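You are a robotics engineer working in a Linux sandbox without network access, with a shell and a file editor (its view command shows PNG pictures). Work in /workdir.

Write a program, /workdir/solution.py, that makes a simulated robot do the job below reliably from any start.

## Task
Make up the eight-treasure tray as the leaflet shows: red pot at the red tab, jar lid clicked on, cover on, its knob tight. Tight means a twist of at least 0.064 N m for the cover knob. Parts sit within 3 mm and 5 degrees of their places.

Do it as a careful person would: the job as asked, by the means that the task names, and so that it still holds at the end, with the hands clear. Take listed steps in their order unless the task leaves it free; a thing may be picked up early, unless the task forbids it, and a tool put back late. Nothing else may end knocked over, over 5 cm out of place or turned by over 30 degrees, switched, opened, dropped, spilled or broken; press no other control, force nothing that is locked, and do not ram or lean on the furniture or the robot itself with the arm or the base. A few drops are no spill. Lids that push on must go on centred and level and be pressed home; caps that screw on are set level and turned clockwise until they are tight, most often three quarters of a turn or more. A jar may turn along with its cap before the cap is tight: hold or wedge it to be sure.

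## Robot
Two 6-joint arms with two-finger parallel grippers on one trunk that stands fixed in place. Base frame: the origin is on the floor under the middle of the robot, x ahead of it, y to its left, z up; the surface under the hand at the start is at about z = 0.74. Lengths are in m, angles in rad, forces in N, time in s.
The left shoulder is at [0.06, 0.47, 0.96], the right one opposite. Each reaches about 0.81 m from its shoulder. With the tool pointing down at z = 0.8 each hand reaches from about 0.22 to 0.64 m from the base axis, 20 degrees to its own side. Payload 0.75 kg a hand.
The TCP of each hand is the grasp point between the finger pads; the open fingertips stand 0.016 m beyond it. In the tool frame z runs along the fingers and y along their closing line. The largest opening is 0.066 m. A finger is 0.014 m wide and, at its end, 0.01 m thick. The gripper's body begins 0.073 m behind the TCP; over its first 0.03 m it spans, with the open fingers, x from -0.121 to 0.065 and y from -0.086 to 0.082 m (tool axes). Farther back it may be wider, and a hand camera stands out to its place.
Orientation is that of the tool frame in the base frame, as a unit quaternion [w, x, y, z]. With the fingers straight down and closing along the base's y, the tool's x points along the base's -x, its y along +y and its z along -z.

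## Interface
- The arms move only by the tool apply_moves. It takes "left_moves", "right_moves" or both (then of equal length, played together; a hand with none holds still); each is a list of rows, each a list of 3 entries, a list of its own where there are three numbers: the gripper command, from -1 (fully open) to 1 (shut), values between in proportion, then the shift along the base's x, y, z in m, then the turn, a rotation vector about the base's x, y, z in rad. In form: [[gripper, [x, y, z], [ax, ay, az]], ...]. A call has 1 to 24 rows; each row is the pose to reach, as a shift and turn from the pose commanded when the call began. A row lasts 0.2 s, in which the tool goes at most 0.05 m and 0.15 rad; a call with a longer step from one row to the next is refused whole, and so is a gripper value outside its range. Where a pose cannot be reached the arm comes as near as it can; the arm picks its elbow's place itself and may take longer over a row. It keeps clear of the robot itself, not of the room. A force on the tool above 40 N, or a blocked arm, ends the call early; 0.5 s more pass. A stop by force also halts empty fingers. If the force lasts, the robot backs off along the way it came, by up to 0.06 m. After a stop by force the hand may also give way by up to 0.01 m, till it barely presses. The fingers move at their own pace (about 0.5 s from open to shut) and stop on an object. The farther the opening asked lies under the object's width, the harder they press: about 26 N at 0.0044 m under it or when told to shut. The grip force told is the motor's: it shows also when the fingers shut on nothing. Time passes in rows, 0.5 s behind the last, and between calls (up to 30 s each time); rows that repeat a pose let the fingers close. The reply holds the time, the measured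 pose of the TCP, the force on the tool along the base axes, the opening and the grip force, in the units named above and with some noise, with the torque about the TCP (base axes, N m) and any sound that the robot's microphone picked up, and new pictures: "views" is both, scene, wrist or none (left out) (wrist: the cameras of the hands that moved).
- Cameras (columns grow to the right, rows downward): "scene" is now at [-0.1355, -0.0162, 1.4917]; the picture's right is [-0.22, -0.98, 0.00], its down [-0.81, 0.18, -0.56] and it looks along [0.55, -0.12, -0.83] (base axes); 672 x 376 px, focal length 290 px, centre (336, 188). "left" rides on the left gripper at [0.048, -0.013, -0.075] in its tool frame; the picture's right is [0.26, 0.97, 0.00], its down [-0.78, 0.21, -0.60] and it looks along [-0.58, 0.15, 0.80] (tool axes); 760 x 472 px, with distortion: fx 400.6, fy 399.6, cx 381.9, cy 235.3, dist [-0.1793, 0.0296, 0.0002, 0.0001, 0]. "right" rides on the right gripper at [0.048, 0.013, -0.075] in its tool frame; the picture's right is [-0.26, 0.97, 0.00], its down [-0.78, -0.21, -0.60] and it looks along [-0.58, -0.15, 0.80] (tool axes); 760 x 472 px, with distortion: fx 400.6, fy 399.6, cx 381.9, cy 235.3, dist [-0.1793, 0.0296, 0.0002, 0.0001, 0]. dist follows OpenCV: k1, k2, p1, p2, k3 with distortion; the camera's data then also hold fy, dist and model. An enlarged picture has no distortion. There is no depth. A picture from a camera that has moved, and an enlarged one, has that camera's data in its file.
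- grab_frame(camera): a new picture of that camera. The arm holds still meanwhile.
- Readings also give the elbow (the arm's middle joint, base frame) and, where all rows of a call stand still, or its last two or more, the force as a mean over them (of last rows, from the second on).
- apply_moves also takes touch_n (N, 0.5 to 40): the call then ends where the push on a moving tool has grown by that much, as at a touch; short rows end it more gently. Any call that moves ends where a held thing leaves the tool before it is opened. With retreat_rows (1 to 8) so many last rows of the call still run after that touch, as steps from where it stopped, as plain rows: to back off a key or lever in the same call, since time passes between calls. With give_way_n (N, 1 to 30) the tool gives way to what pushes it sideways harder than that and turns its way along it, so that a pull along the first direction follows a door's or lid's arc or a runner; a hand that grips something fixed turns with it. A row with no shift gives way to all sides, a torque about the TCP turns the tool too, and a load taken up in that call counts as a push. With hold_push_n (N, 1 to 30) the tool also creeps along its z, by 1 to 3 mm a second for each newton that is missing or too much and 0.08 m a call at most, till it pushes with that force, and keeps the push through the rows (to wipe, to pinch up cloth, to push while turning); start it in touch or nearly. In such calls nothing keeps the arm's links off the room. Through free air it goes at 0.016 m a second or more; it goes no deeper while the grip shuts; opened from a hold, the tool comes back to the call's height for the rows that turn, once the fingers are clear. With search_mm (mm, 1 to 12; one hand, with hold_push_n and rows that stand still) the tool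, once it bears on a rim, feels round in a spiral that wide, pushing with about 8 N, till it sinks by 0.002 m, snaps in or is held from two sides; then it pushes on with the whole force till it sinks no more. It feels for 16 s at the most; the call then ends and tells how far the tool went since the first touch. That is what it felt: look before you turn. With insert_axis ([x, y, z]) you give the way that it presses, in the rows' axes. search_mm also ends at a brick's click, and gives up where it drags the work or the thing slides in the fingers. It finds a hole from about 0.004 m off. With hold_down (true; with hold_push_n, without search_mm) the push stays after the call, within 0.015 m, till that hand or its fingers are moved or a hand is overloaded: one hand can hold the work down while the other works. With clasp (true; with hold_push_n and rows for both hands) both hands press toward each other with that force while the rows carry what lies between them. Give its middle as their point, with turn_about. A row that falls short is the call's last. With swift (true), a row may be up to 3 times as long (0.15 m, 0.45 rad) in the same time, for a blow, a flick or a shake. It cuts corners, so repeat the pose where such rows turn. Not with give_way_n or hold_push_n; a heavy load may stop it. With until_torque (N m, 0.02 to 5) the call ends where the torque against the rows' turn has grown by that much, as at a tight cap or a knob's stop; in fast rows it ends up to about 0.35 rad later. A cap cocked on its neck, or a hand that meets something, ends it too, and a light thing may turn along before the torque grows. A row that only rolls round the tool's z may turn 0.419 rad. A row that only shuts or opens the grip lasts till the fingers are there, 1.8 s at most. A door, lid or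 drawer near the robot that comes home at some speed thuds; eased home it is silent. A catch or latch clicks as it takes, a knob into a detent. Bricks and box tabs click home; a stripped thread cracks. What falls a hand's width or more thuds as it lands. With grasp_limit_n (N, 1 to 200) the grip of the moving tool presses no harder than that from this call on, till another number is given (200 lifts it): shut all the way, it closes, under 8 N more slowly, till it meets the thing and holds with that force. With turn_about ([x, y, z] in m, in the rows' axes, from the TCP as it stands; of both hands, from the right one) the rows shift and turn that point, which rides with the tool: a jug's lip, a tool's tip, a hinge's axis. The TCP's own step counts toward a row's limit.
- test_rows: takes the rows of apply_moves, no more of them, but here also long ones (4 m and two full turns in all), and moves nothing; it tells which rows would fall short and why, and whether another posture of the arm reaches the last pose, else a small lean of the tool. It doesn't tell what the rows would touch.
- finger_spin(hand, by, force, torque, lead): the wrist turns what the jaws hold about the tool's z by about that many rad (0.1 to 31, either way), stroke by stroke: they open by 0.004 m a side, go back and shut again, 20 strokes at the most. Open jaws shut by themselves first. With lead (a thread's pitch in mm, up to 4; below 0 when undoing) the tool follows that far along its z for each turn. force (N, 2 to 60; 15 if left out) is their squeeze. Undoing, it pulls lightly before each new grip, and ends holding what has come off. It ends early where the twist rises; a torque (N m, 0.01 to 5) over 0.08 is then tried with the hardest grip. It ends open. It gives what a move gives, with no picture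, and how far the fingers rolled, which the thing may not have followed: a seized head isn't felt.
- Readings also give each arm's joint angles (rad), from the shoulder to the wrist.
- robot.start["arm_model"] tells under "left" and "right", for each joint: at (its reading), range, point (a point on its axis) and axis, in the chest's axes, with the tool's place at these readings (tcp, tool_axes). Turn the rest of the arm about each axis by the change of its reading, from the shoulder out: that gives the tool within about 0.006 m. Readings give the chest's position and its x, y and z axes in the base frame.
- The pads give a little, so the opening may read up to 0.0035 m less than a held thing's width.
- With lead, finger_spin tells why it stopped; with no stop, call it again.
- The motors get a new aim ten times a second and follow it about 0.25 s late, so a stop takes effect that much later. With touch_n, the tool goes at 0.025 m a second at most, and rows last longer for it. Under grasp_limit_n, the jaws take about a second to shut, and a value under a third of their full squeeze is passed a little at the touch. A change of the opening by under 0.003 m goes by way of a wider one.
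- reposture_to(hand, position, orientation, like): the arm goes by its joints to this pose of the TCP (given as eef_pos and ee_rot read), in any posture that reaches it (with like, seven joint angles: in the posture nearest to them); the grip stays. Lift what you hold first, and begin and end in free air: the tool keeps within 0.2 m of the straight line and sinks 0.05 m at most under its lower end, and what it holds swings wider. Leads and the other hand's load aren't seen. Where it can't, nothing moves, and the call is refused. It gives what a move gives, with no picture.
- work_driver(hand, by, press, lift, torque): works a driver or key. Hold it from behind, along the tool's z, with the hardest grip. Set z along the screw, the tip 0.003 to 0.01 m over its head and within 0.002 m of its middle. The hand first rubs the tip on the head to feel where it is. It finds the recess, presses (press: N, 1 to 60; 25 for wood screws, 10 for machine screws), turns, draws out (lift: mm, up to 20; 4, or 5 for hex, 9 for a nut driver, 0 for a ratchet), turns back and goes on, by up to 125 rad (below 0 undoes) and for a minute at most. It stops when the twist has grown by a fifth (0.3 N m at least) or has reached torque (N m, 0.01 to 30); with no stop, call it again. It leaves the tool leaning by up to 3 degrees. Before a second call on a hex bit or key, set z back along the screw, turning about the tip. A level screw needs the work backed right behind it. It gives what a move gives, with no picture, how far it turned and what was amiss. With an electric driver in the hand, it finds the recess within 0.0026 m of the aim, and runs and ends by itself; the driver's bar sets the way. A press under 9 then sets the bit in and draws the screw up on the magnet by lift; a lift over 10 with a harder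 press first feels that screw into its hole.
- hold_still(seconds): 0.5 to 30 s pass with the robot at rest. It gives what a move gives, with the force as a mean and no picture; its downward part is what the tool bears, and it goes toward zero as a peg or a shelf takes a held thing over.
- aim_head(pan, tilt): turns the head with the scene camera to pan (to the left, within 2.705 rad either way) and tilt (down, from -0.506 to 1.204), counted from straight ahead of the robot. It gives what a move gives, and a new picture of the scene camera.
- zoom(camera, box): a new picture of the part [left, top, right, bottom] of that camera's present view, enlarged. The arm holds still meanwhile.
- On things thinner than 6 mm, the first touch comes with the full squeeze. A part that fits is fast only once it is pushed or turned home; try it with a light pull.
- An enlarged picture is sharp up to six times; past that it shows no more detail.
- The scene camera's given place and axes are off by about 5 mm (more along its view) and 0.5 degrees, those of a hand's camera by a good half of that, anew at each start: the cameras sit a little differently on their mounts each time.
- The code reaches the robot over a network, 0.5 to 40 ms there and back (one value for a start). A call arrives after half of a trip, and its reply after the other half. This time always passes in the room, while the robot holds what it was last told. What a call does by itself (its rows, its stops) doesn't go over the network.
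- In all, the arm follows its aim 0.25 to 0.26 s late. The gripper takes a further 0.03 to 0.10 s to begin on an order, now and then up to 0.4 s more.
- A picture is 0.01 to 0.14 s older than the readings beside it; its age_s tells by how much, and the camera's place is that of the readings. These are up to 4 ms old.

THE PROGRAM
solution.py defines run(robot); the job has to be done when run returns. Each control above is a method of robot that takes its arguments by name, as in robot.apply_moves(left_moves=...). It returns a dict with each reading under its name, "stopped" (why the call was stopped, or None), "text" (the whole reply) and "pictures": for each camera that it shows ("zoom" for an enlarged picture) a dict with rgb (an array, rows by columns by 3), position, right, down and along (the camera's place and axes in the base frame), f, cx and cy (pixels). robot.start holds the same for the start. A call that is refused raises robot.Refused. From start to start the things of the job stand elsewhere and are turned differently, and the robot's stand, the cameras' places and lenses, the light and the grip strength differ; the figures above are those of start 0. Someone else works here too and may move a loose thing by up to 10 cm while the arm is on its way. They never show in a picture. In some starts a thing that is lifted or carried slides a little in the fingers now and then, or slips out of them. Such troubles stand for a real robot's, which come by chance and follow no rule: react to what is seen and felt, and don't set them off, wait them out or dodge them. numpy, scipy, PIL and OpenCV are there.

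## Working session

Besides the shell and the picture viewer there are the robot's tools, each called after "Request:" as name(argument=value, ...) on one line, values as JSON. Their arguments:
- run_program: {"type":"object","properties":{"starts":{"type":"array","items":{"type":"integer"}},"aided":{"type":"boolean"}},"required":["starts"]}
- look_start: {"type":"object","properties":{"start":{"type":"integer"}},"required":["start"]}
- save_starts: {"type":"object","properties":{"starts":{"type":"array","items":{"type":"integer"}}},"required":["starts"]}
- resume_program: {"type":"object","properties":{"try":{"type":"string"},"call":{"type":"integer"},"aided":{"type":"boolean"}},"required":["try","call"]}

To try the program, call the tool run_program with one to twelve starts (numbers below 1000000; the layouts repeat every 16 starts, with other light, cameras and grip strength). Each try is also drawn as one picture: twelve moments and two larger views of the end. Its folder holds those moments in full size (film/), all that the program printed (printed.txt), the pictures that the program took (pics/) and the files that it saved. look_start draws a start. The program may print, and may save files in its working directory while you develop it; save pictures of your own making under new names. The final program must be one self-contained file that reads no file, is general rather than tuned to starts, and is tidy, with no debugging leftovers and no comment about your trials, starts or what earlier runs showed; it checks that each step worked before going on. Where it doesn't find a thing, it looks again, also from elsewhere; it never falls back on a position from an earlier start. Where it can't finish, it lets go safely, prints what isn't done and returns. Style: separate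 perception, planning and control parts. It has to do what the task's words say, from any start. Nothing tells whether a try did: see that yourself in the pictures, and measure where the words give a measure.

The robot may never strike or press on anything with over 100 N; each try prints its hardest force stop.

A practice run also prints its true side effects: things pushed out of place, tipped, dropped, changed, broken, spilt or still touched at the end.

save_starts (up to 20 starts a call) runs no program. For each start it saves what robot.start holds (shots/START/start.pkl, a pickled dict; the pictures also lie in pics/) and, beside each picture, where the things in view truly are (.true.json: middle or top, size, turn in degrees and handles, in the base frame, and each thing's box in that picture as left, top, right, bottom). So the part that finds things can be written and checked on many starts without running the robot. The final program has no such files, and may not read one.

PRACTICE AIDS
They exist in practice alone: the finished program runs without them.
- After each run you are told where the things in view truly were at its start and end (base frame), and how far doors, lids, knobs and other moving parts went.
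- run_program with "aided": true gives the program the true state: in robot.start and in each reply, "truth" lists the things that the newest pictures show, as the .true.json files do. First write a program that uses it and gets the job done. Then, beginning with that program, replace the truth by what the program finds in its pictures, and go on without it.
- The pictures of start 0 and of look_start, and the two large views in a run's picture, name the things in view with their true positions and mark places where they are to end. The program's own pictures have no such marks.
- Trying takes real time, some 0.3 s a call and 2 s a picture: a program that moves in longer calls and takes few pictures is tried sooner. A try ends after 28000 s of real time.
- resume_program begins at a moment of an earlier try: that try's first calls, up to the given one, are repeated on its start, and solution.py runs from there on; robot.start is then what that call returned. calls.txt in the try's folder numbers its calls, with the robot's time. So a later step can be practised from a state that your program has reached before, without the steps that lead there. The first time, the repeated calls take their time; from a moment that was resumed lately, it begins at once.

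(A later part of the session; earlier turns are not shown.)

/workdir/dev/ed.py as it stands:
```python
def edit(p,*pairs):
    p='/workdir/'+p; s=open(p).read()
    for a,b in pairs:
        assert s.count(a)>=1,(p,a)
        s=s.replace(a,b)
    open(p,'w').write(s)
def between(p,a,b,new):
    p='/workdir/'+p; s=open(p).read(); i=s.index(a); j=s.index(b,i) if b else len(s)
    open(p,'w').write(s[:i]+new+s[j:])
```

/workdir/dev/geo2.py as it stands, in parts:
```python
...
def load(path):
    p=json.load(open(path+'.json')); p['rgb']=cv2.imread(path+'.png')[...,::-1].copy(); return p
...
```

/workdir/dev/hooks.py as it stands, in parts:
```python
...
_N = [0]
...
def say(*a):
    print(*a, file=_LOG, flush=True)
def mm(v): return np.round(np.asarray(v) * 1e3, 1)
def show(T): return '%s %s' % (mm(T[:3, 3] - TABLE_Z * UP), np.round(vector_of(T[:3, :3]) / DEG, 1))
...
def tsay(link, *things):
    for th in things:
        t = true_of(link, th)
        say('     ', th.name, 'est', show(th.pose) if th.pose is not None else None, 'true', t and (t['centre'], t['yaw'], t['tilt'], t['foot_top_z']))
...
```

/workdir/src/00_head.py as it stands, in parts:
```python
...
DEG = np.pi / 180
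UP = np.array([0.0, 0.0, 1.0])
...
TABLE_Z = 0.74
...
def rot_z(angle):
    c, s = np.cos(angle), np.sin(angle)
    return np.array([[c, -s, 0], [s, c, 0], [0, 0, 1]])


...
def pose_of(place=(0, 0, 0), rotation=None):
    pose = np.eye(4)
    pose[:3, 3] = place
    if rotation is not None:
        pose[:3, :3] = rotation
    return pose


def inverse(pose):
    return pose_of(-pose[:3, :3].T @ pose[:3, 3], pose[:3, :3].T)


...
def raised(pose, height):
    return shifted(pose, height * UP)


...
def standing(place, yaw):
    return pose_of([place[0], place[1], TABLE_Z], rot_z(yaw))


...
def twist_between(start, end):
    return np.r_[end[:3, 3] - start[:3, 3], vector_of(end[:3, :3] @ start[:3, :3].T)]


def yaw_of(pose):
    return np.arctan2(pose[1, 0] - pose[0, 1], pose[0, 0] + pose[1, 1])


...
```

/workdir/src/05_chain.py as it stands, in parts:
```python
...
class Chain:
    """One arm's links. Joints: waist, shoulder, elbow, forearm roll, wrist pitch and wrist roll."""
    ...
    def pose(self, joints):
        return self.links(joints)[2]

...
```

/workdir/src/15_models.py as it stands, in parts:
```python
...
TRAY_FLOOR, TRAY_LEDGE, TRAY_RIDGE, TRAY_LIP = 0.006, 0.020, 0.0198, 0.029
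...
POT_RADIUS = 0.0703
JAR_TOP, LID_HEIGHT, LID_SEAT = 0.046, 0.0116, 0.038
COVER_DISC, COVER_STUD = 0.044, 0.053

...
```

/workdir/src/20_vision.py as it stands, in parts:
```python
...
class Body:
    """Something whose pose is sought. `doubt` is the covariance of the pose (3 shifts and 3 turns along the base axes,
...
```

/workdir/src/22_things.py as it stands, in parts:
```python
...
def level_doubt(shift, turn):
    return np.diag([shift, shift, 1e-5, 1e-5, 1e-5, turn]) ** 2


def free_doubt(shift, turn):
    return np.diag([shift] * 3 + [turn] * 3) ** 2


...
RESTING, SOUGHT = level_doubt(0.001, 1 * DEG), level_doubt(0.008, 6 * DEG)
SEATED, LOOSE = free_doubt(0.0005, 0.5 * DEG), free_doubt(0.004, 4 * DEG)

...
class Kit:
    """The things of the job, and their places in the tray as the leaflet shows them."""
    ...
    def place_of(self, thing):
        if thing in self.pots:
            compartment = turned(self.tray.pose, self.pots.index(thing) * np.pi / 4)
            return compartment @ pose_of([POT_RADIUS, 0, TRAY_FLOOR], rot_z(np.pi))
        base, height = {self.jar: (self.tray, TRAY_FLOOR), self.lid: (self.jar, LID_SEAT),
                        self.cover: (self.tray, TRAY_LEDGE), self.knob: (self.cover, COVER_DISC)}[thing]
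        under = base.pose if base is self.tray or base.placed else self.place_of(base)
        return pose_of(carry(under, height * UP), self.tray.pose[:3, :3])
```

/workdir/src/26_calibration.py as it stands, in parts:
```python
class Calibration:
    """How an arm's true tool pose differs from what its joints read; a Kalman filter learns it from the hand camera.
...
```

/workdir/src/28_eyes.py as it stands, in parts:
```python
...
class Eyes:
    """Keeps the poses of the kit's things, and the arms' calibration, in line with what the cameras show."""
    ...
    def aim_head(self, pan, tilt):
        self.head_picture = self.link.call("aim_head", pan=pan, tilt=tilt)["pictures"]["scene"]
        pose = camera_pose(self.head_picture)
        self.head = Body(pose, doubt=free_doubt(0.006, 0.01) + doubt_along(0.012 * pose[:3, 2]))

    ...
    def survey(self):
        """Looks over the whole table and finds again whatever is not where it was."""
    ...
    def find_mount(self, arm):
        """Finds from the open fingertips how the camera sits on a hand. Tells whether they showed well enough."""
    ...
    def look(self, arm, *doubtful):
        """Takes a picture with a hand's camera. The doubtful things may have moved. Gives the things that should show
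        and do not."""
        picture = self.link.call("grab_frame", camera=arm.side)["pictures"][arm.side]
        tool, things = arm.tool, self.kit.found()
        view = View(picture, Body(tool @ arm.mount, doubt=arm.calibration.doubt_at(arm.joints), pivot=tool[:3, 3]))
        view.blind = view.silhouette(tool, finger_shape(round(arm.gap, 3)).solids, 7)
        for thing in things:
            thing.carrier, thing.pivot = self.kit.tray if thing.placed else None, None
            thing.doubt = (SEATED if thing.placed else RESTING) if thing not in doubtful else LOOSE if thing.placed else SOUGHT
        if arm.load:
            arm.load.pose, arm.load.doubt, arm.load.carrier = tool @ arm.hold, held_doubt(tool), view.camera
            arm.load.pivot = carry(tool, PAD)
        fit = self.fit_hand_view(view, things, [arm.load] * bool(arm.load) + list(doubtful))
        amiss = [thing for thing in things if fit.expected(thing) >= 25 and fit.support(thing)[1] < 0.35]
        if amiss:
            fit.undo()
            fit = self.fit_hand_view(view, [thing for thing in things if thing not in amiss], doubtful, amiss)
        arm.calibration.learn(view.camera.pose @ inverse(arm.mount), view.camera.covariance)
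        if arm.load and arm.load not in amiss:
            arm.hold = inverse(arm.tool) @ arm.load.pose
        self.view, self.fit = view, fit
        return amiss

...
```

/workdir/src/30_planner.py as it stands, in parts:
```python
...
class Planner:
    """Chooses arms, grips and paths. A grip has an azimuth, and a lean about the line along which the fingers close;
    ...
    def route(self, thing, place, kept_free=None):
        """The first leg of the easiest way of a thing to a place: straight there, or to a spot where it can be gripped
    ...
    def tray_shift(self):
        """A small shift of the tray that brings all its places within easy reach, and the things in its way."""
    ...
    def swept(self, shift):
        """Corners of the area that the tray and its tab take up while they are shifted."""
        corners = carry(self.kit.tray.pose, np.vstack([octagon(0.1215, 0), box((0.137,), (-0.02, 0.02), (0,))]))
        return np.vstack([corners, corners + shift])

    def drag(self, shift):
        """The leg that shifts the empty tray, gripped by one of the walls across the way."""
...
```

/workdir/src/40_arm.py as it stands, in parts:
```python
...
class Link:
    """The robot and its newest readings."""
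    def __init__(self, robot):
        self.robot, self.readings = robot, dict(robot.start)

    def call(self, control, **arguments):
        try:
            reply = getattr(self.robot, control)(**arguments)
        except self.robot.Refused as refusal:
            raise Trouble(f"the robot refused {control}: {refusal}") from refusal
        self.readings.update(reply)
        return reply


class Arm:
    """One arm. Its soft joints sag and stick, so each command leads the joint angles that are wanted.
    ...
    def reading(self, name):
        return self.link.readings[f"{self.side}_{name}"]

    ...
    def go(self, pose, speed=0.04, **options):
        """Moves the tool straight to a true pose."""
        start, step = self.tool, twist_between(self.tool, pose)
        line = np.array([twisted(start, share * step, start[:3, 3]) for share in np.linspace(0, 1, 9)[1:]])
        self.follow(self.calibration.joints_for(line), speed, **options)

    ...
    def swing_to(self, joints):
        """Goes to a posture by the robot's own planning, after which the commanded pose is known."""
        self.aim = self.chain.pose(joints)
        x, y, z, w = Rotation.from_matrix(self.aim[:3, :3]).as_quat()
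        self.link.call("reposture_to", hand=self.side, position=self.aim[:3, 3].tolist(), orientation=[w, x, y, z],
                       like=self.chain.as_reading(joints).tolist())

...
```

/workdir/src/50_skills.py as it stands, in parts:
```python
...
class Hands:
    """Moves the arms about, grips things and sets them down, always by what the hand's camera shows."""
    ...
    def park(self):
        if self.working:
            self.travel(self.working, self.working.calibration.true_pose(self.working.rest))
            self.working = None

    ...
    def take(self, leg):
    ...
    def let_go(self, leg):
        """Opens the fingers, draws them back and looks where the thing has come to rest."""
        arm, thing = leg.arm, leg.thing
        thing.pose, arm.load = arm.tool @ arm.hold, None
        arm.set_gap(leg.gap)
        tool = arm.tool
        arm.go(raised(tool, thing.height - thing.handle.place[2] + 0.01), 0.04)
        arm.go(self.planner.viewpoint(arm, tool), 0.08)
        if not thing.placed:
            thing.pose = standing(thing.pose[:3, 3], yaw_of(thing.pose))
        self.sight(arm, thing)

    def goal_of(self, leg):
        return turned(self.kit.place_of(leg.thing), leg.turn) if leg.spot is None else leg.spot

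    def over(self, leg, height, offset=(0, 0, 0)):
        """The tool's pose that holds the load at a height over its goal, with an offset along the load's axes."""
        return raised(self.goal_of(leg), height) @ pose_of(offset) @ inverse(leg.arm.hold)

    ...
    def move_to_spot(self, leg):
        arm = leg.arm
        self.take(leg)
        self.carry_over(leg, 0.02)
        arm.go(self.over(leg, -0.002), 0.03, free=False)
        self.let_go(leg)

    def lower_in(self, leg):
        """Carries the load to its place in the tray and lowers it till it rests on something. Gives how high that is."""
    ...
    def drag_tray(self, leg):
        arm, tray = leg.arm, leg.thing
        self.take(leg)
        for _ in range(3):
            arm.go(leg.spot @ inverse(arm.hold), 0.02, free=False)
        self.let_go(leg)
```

View /workdir/runs/012_start0/film.png

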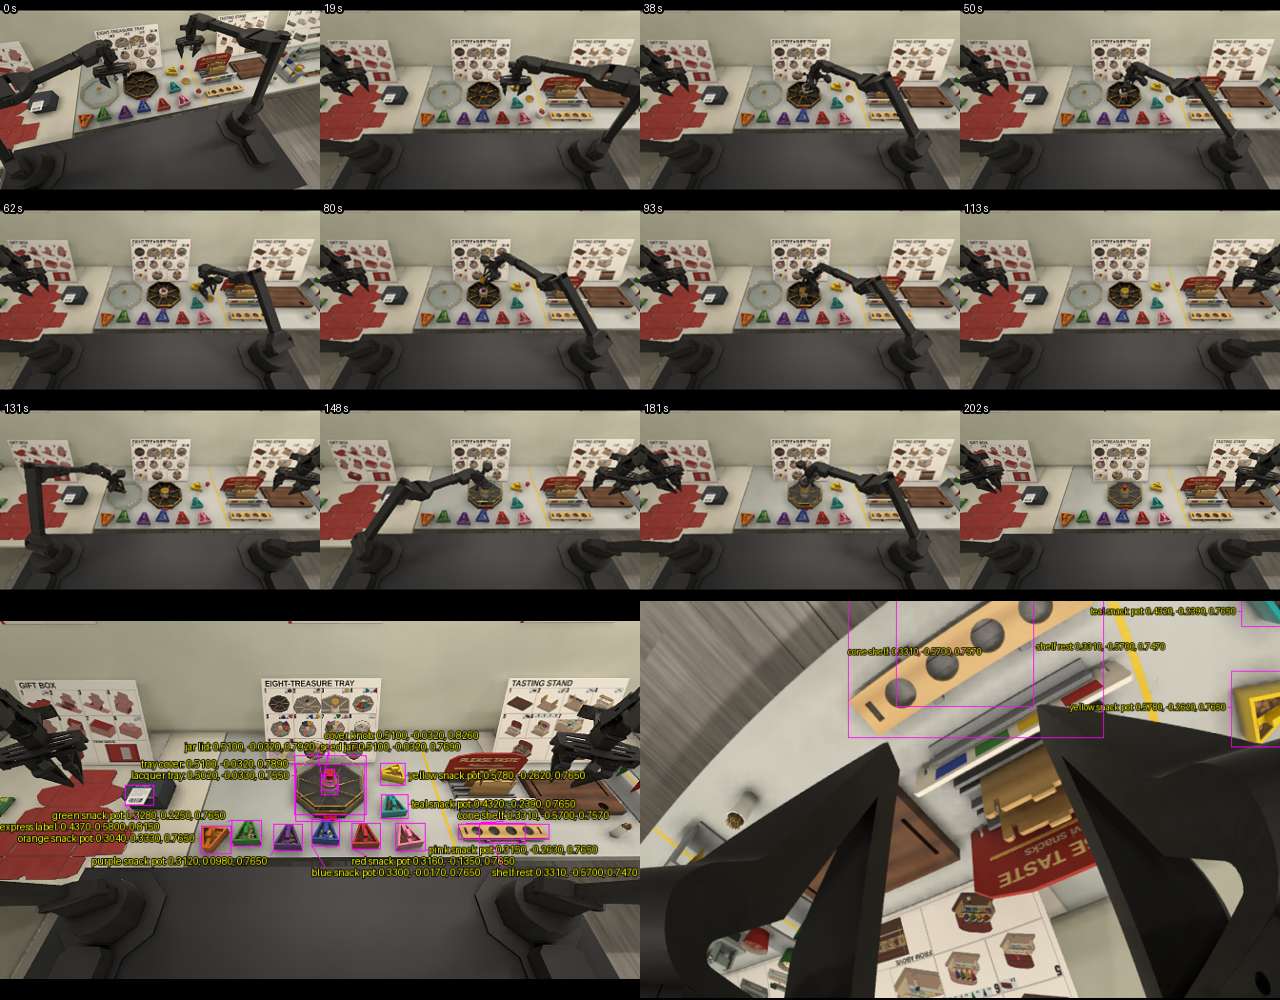

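```bash
cd /workdir && export OMP_NUM_THREADS=1 OPENBLAS_NUM_THREADS=1; python3 - <<'E'
exec(open('dev/ed.py').read())
edit('src/15_models.py',('JAR_TOP, LID_HEIGHT, LID_SEAT = 0.046, 0.0116, 0.038','JAR_TOP, LID_HEIGHT, LID_SEAT = 0.046, 0.0116, 0.040'),
('COVER_DISC, COVER_STUD = 0.044, 0.053','COVER_SEAT, COVER_DISC, COVER_STUD = 0.0215, 0.044, 0.053'))
edit('src/22_things.py',('(self.tray, TRAY_LEDGE)','(self.tray, COVER_SEAT)'),
('''SEATED, LOOSE = free_doubt(0.0005, 0.5 * DEG), free_doubt(0.004, 4 * DEG)''','''SEATED, UNSETTLED = level_doubt(0.0003, 0.3 * DEG), level_doubt(0.002, 2 * DEG)'''))
edit('src/28_eyes.py',('LOOSE if thing.placed','UNSETTLED if thing.placed'))
edit('src/50_skills.py',('''        if not thing.placed:
            thing.pose = standing(thing.pose[:3, 3], yaw_of(thing.pose))
''','''        thing.pose = pose_of([*thing.pose[:2, 3], self.goal_of(leg)[2, 3]], rot_z(yaw_of(thing.pose)))
'''))
edit('src/40_arm.py',('''        self.robot, self.readings = robot, dict(robot.start)
''','''        self.robot, self.readings, self.sounds = robot, dict(robot.start), []
'''),('''        self.readings.update(reply)
''','''        self.readings.update(reply)
        self.sounds += [line[len("heard:"):].strip() for line in reply["text"].splitlines() if line.startswith("heard:")]
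'''))
E
cat >> dev/hooks.py <<'E'
def save_state(H):
    st = dict(things=[(t.pose, t.placed) for t in H.kit.things], foreign=H.eyes.foreign, bench=np.packbits(H.planner.bench), head=(H.eyes.head.pose, H.eyes.head.doubt, {k: (v if k != 'rgb' else v.shape) for k, v in H.eyes.head_picture.items()}),
              arms=[{k: v for k, v in vars(a).items() if k not in ('link', 'load', 'chain', 'calibration')} | dict(cal={k: v for k, v in vars(a.calibration).items() if k != 'chain'}, load=a.load and a.load.name) for a in H.arms],
              readings={k: v for k, v in H.eyes.link.readings.items() if k not in ('pictures', 'truth')}, working=H.working and H.working.side, calibrated=[a.side for a in H.calibrated])
    pickle.dump(st, open('state%d.pkl' % (len(_N) - 1), 'wb'))
def load_state(robot, blob):
    import base64, zlib
    st = pickle.loads(zlib.decompress(base64.b64decode(blob)))
    link = Link(robot); link.readings = st['readings'] | link.readings; kit = Kit(); eyes = Eyes(link, kit); eyes.foreign = st['foreign']
    eyes.head = Body(st['head'][0], doubt=st['head'][1]); eyes.head_picture = st['head'][2] | dict(rgb=np.full(st['head'][2]['rgb'], 128, np.uint8))
    for t, (p, pl) in zip(kit.things, st['things']): t.pose, t.placed = p, pl
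    arms = []
    for d in st['arms']:
        a = Arm.__new__(Arm); vars(a).update(d); a.link = link; a.chain = Chain(a.side, link.readings); a.calibration = Calibration(a.chain); vars(a.calibration).update(d['cal'])
        a.load = next((t for t in kit.things if t.name == d['load']), None); arms.append(a)
    pl = Planner(kit, arms, eyes); pl.bench = np.unpackbits(st['bench'])[:pl.bench.size].reshape(pl.bench.shape)
    H = Hands(kit, arms, eyes, pl); H.working = next((a for a in arms if a.side == st['working']), None); H.calibrated = [a for a in arms if a.side in st['calibrated']]
    _N.extend([0] * RESUME_AT)
    return link, kit, eyes, arms, pl, H
_reach = Hands.reach
def reach(self, leg): save_state(self); _reach(self, leg)
Hands.reach = reach
E
cat > dev/res.py <<'E'
import sys,base64,zlib
d,n=sys.argv[1:3]
open('/workdir/tmp/blob.py','w').write('\nRESUME_AT=%s\nBLOB=%r\n'%(n,base64.b64encode(zlib.compress(open(f'/workdir/runs/{d}/state{n}.pkl','rb').read()))))
E
cat > dev/x7.py <<'E'
def run(robot):
    link=Link(robot); kit=Kit(); eyes=Eyes(link,kit)
    arms=[Arm(link,s) for s in ('left','right')]; L,R=arms
    for a in arms: a.swing_to(a.rest)
    for a in arms:
        m=a.mount; say(a.side,eyes.find_mount(a),mm(twist_between(m,a.mount)))
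    eyes.aim_head(0,0.9); eyes.survey()
    pl=Planner(kit,arms,eyes); H=Hands(kit,arms,eyes,pl)
    def put(t):
        while True:
            leg=pl.route(t,kit.place_of(t))
            if leg.spot is None: break
            H.move_to_spot(leg)
        H.take(leg); H.lower_in(leg); t.placed=True
        return leg
    def rel(t): say('   rel',t.name,show(raised(inverse(kit.place_of(t))@t.pose,TABLE_Z))); tsay(link,kit.tray)
    shift,way=pl.tray_shift(); say('shift',shift,way)
    for t in way: H.move_to_spot(pl.route(t,kit.place_of(t),pl.swept(shift)))
    if shift.any(): H.drag_tray(pl.drag(shift))
    leg=put(kit.jar); H.let_go(leg); rel(kit.jar)
    leg=put(kit.lid); a=leg.arm; T0=a.tool
    for F in (3,6,9,12,15):
        if 'snap' in link.sounds: break
        a.go(H.over(leg,0),force=-F*UP,free=False); say('F',F,mm(twist_between(T0,a.tool)),a.reading('contact_force'),a.gap)
    a.go(a.tool,free=False)
    H.let_go(leg); rel(kit.lid)
    for t in kit.pots+[kit.cover]:
        leg=put(t); H.let_go(leg); rel(t)
    leg=put(kit.knob); a=leg.arm; save_state(H)
    H.let_go(leg); rel(kit.knob); save_state(H)
    H.park()
E
dev/mk.sh dev/hooks.py dev/x7.py
```

```text
built
```

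Request:
run_program(starts=[0,4,9,11], aided=true)

```text
start 0: the program crashed; ended at 108 s after 69 calls; force stops 0; side effects: seed lid is still touched; picture: runs/013_start0/film.png
truly, at the start (base frame, m): lacquer tray middle [0.505, -0.025, 0.755], turned -90.0 degrees; red snack pot middle [0.316, -0.135, 0.765], turned -88.0 degrees; teal snack pot middle [0.432, -0.239, 0.765], turned -85.0 degrees; orange snack pot middle [0.304, 0.333, 0.765], turned 84.0 degrees; purple snack pot middle [0.312, 0.098, 0.765], turned -92.0 degrees; yellow snack pot middle [0.578, -0.262, 0.765], turned 5.0 degrees; blue snack pot middle [0.33, -0.017, 0.765], turned -94.0 degrees; pink snack pot middle [0.315, -0.263, 0.765], turned -80.0 degrees; green snack pot middle [0.328, 0.225, 0.765], turned -88.0 degrees; seed jar middle [0.342, -0.38, 0.763], turned -100.0 degrees; tray cover middle [0.506, 0.247, 0.767], turned -91.0 degrees; jar lid middle [0.476, -0.346, 0.746], turned 91.0 degrees; cover knob middle [0.61, -0.359, 0.753], turned 167.0 degrees; side board middle [0.47, -0.57, 0.795], turned -90.0 degrees; sign board middle [0.554, -0.57, 0.813], turned -90.0 degrees; side board middle [0.512, -0.57, 0.795], turned -90.0 degrees
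truly, at the end (base frame, m): lacquer tray middle [0.482, 0.068, 0.755], turned -90.0 degrees; red snack pot middle [0.316, -0.135, 0.765], turned -88.0 degrees; teal snack pot middle [0.512, -0.066, 0.781], turned -49.0 degrees; orange snack pot middle [0.304, 0.333, 0.765], turned 84.0 degrees; purple snack pot middle [0.312, 0.098, 0.765], turned -92.0 degrees; yellow snack pot middle [0.578, -0.262, 0.765], turned 5.0 degrees; blue snack pot middle [0.326, -0.013, 0.765], turned -89.0 degrees; pink snack pot middle [0.315, -0.263, 0.765], turned -80.0 degrees; green snack pot middle [0.328, 0.225, 0.765], turned -88.0 degrees; seed jar middle [0.49, 0.067, 0.769], turned -161.0 degrees; tray cover middle [0.506, 0.302, 0.767], turned -90.0 degrees; jar lid middle [0.506, -0.069, 0.822], turned 86.0 degrees; cover knob middle [0.61, -0.359, 0.753], turned 167.0 degrees; leaflet middle [0.748, -0.005, 0.873], turned -90.0 degrees; express label middle [0.437, 0.58, 0.815], turned -90.0 degrees; gift box right inner wall middle [0.314, 0.636, 0.741], turned to 0.0 degrees (shut 90.0, open 0.0)
truly, parts that move: gift box right inner wall turns from 90 (shut) to 0 (open) degrees: 0 at the start, 0 to 0 on the way, 0 at the end; gift box right wall top turns from 90 (shut) to 0 (open) degrees: 0 at the start, 0 to 0 on the way, 0 at the end
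Traceback (most recent call last):
  File "solution.py", line 1684, in run
    leg=put(kit.lid); a=leg.arm; T0=a.tool
  File "solution.py", line 1677, in put
    H.take(leg); H.lower_in(leg); t.placed=True
                 ~~~~~~~~~~^^^^^
  File "solution.py", line 1632, in g
    r = f(self, *a, **k)
  File "solution.py", line 1561, in lower_in
    self.carry_over(leg, thing.depth + 0.022)
    ~~~~~~~~~~~~~~~^^^^^^^^^^^^^^^^^^^^^^^^^^
  File "solution.py", line 1542, in carry_over
    self.sight_load(leg)
    ~~~~~~~~~~~~~~~^^^^^
  File "solution.py", line 1548, in sight_load
    raise Missing(thing)
<run_path>.Missing: the jar lid is not where it was

start 4: the program crashed; ended at 91 s after 55 calls; force stops 0; side effects: none; picture: runs/013_start4/film.png
truly, at the start (base frame, m): lacquer tray middle [0.605, 0.075, 0.755], turned -90.0 degrees; red snack pot middle [0.395, -0.039, 0.765], turned 25.0 degrees; teal snack pot middle [0.558, -0.129, 0.765], turned -73.0 degrees; orange snack pot middle [0.42, 0.423, 0.765], turned -171.0 degrees; purple snack pot middle [0.419, 0.195, 0.765], turned -94.0 degrees; yellow snack pot middle [0.681, -0.153, 0.765], turned -71.0 degrees; blue snack pot middle [0.424, 0.078, 0.765], turned -99.0 degrees; pink snack pot middle [0.393, -0.232, 0.765], turned 21.0 degrees; green snack pot middle [0.429, 0.304, 0.765], turned -92.0 degrees; seed jar middle [0.498, -0.238, 0.763], turned -157.0 degrees; tray cover middle [0.613, 0.336, 0.767], turned -91.0 degrees; jar lid middle [0.615, -0.275, 0.746], turned -89.0 degrees; cover knob middle [0.708, -0.261, 0.753], turned 36.0 degrees
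truly, at the end (base frame, m): lacquer tray middle [0.604, 0.075, 0.755], turned -90.0 degrees; red snack pot middle [0.395, -0.039, 0.765], turned 25.0 degrees; teal snack pot middle [0.558, -0.129, 0.765], turned -73.0 degrees; orange snack pot middle [0.42, 0.423, 0.765], turned -171.0 degrees; purple snack pot middle [0.419, 0.195, 0.765], turned -94.0 degrees; yellow snack pot middle [0.681, -0.153, 0.765], turned -71.0 degrees; blue snack pot middle [0.424, 0.078, 0.765], turned -99.0 degrees; pink snack pot middle [0.393, -0.232, 0.765], turned 21.0 degrees; green snack pot middle [0.429, 0.304, 0.765], turned -92.0 degrees; seed jar middle [0.612, 0.075, 0.769], turned -95.0 degrees; tray cover middle [0.613, 0.336, 0.767], turned -91.0 degrees; jar lid middle [0.615, -0.275, 0.746], turned -89.0 degrees; cover knob middle [0.708, -0.261, 0.753], turned 36.0 degrees; leaflet middle [0.851, 0.095, 0.873], turned -89.0 degrees; cone shelf middle [0.431, -0.47, 0.757], turned -90.0 degrees; shelf rest middle [0.431, -0.47, 0.747], turned -90.0 degrees
truly, parts that move: gift box right inner wall turns from 90 (shut) to 0 (open) degrees: 0 at the start, 0 to 0 on the way, 0 at the end; gift box right wall top turns from 90 (shut) to 0 (open) degrees: 0 at the start, 0 to 0 on the way, 0 at the end
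Traceback (most recent call last):
  File "solution.py", line 1684, in run
    leg=put(kit.lid); a=leg.arm; T0=a.tool
  File "solution.py", line 1674, in put
    leg=pl.route(t,kit.place_of(t))
  File "solution.py", line 1185, in route
    raise Trouble(f"no way found to bring the {thing.name} to its place")
<run_path>.Trouble: no way found to bring the jar lid to its place

start 9: the program crashed; ended at 585 s after 375 calls; force stops 0; side effects: none; picture: runs/013_start9/film.png
truly, at the start (base frame, m): lacquer tray middle [0.555, 0.025, 0.755], turned -90.0 degrees; red snack pot middle [0.376, -0.078, 0.765], turned -90.0 degrees; teal snack pot middle [0.489, -0.181, 0.765], turned -78.0 degrees; orange snack pot middle [0.332, 0.38, 0.765], turned 66.0 degrees; purple snack pot middle [0.369, 0.15, 0.765], turned -81.0 degrees; yellow snack pot middle [0.614, -0.163, 0.765], turned 66.0 degrees; blue snack pot middle [0.349, 0.031, 0.765], turned 96.0 degrees; pink snack pot middle [0.38, -0.179, 0.765], turned -89.0 degrees; green snack pot middle [0.37, 0.265, 0.765], turned -95.0 degrees; seed jar middle [0.355, -0.282, 0.763], turned -93.0 degrees; tray cover middle [0.556, 0.299, 0.767], turned -91.0 degrees; jar lid middle [0.598, -0.318, 0.746], turned -102.0 degrees; cover knob middle [0.718, -0.311, 0.753], turned -165.0 degrees; cone shelf middle [0.381, -0.52, 0.757], turned -90.0 degrees; shelf rest middle [0.381, -0.52, 0.747], turned -90.0 degrees; label rail middle [0.478, -0.52, 0.771], turned -90.0 degrees
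truly, at the end (base frame, m): lacquer tray middle [0.528, 0.054, 0.755], turned -90.0 degrees; red snack pot middle [0.467, 0.054, 0.771], turned -91.0 degrees; teal snack pot middle [0.487, 0.004, 0.771], turned -46.0 degrees; orange snack pot middle [0.537, -0.017, 0.771], turned 0.0 degrees; purple snack pot middle [0.586, 0.004, 0.771], turned 45.0 degrees; yellow snack pot middle [0.608, 0.052, 0.771], turned 90.0 degrees; blue snack pot middle [0.587, 0.102, 0.771], turned 135.0 degrees; pink snack pot middle [0.538, 0.124, 0.771], turned 180.0 degrees; green snack pot middle [0.487, 0.103, 0.771], turned -135.0 degrees; seed jar middle [0.536, 0.053, 0.769], turned 152.0 degrees; tray cover middle [0.543, 0.047, 0.8], turned -98.0 degrees; jar lid middle [0.536, 0.053, 0.792], turned 16.0 degrees; cover knob middle [0.718, -0.311, 0.753], turned -165.0 degrees; leaflet middle [0.798, 0.045, 0.873], turned -90.0 degrees; cone shelf middle [0.381, -0.52, 0.757], turned -90.0 degrees; shelf rest middle [0.381, -0.52, 0.747], turned -90.0 degrees
truly, parts that move: gift box right inner wall turns from 90 (shut) to 0 (open) degrees: 0 at the start, 0 to 0 on the way, 0 at the end; gift box right wall top turns from 90 (shut) to 0 (open) degrees: 0 at the start, 0 to 0 on the way, 0 at the end
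Traceback (most recent call last):
  File "solution.py", line 1691, in run
    leg=put(t); H.let_go(leg); rel(t)
                ~~~~~~~~^^^^^
  File "solution.py", line 1632, in g
    r = f(self, *a, **k)
  File "solution.py", line 1528, in let_go
    self.sight(arm, thing)
    ~~~~~~~~~~^^^^^^^^^^^^
  File "solution.py", line 1491, in sight
    raise Missing(thing)
<run_path>.Missing: the cover is not where it was

start 11: the program crashed; ended at 193 s after 134 calls; force stops 0; side effects: none; picture: runs/013_start11/film.png
truly, at the start (base frame, m): lacquer tray middle [0.505, -0.125, 0.755], turned -90.0 degrees; red snack pot middle [0.324, -0.223, 0.765], turned -95.0 degrees; teal snack pot middle [0.441, -0.349, 0.765], turned -72.0 degrees; orange snack pot middle [0.33, 0.246, 0.765], turned -161.0 degrees; purple snack pot middle [0.32, 0.005, 0.765], turned -90.0 degrees; yellow snack pot middle [0.565, -0.331, 0.765], turned -75.0 degrees; blue snack pot middle [0.322, -0.114, 0.765], turned -95.0 degrees; pink snack pot middle [0.326, -0.375, 0.765], turned -94.0 degrees; green snack pot middle [0.324, 0.121, 0.765], turned -85.0 degrees; seed jar middle [0.334, -0.48, 0.763], turned -111.0 degrees; tray cover middle [0.521, 0.15, 0.767], turned -90.0 degrees; jar lid middle [0.463, -0.478, 0.746], turned -164.0 degrees; cover knob middle [0.588, -0.463, 0.753], turned -97.0 degrees; side board middle [0.47, -0.67, 0.795], turned -90.0 degrees; label rail middle [0.428, -0.67, 0.771], turned -90.0 degrees; cone shelf middle [0.331, -0.67, 0.757], turned -90.0 degrees
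truly, at the end (base frame, m): lacquer tray middle [0.504, -0.126, 0.755], turned -90.0 degrees; red snack pot middle [0.441, -0.126, 0.771], turned -90.0 degrees; teal snack pot middle [0.463, -0.175, 0.771], turned -45.0 degrees; orange snack pot middle [0.297, 0.255, 0.765], turned -168.0 degrees; purple snack pot middle [0.32, 0.005, 0.765], turned -90.0 degrees; yellow snack pot middle [0.558, -0.385, 0.765], turned -70.0 degrees; blue snack pot middle [0.322, -0.114, 0.765], turned -95.0 degrees; pink snack pot middle [0.326, -0.375, 0.765], turned -94.0 degrees; green snack pot middle [0.324, 0.121, 0.765], turned -85.0 degrees; seed jar middle [0.511, -0.125, 0.769], turned -141.0 degrees; tray cover middle [0.521, 0.15, 0.767], turned -90.0 degrees; jar lid middle [0.511, -0.125, 0.793], turned 177.0 degrees; cover knob middle [0.588, -0.463, 0.753], turned -97.0 degrees; express label middle [0.437, 0.48, 0.815], turned -90.0 degrees; label feeder middle [0.48, 0.48, 0.777], turned -90.0 degrees; cone shelf middle [0.331, -0.67, 0.757], turned -90.0 degrees
truly, parts that move: gift box right wall top turns from 90 (shut) to 0 (open) degrees: 0 at the start, 0 to 0 on the way, 0 at the end; gift box right inner wall turns from 90 (shut) to 0 (open) degrees: 0 at the start, 0 to 0 on the way, 0 at the end; gift box right outer wall turns from 90 (shut) to 0 (open) degrees: -0 at the start, -0 to -0 on the way, -0 at the end
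Traceback (most recent call last):
  File "solution.py", line 1691, in run
    leg=put(t); H.let_go(leg); rel(t)
  File "solution.py", line 1676, in put
    H.move_to_spot(leg)
    ~~~~~~~~~~~~~~^^^^^
  File "solution.py", line 1553, in move_to_spot
    self.carry_over(leg, 0.02)
    ~~~~~~~~~~~~~~~^^^^^^^^^^^
  File "solution.py", line 1541, in carry_over
    self.travel(arm, self.over(leg, height))
    ~~~~~~~~~~~^^^^^^^^^^^^^^^^^^^^^^^^^^^^^
  File "solution.py", line 1470, in travel
    arm.follow(run_of_joints, 0.12 if arm.load else 0.22)
    ~~~~~~~~~~^^^^^^^^^^^^^^^^^^^^^^^^^^^^^^^^^^^^^^^^^^^
  File "solution.py", line 1423, in follow
    self.command(poses)
    ~~~~~~~~~~~~^^^^^^^
  File "solution.py", line 1407, in command
    raise Trouble(f"the {self.side} arm was stopped: {reply['stopped']}")
<run_path>.Trouble: the left arm was stopped: stopped in row 2 (left hand): the held thing left the tool; the commanded pose is now the measured one
```

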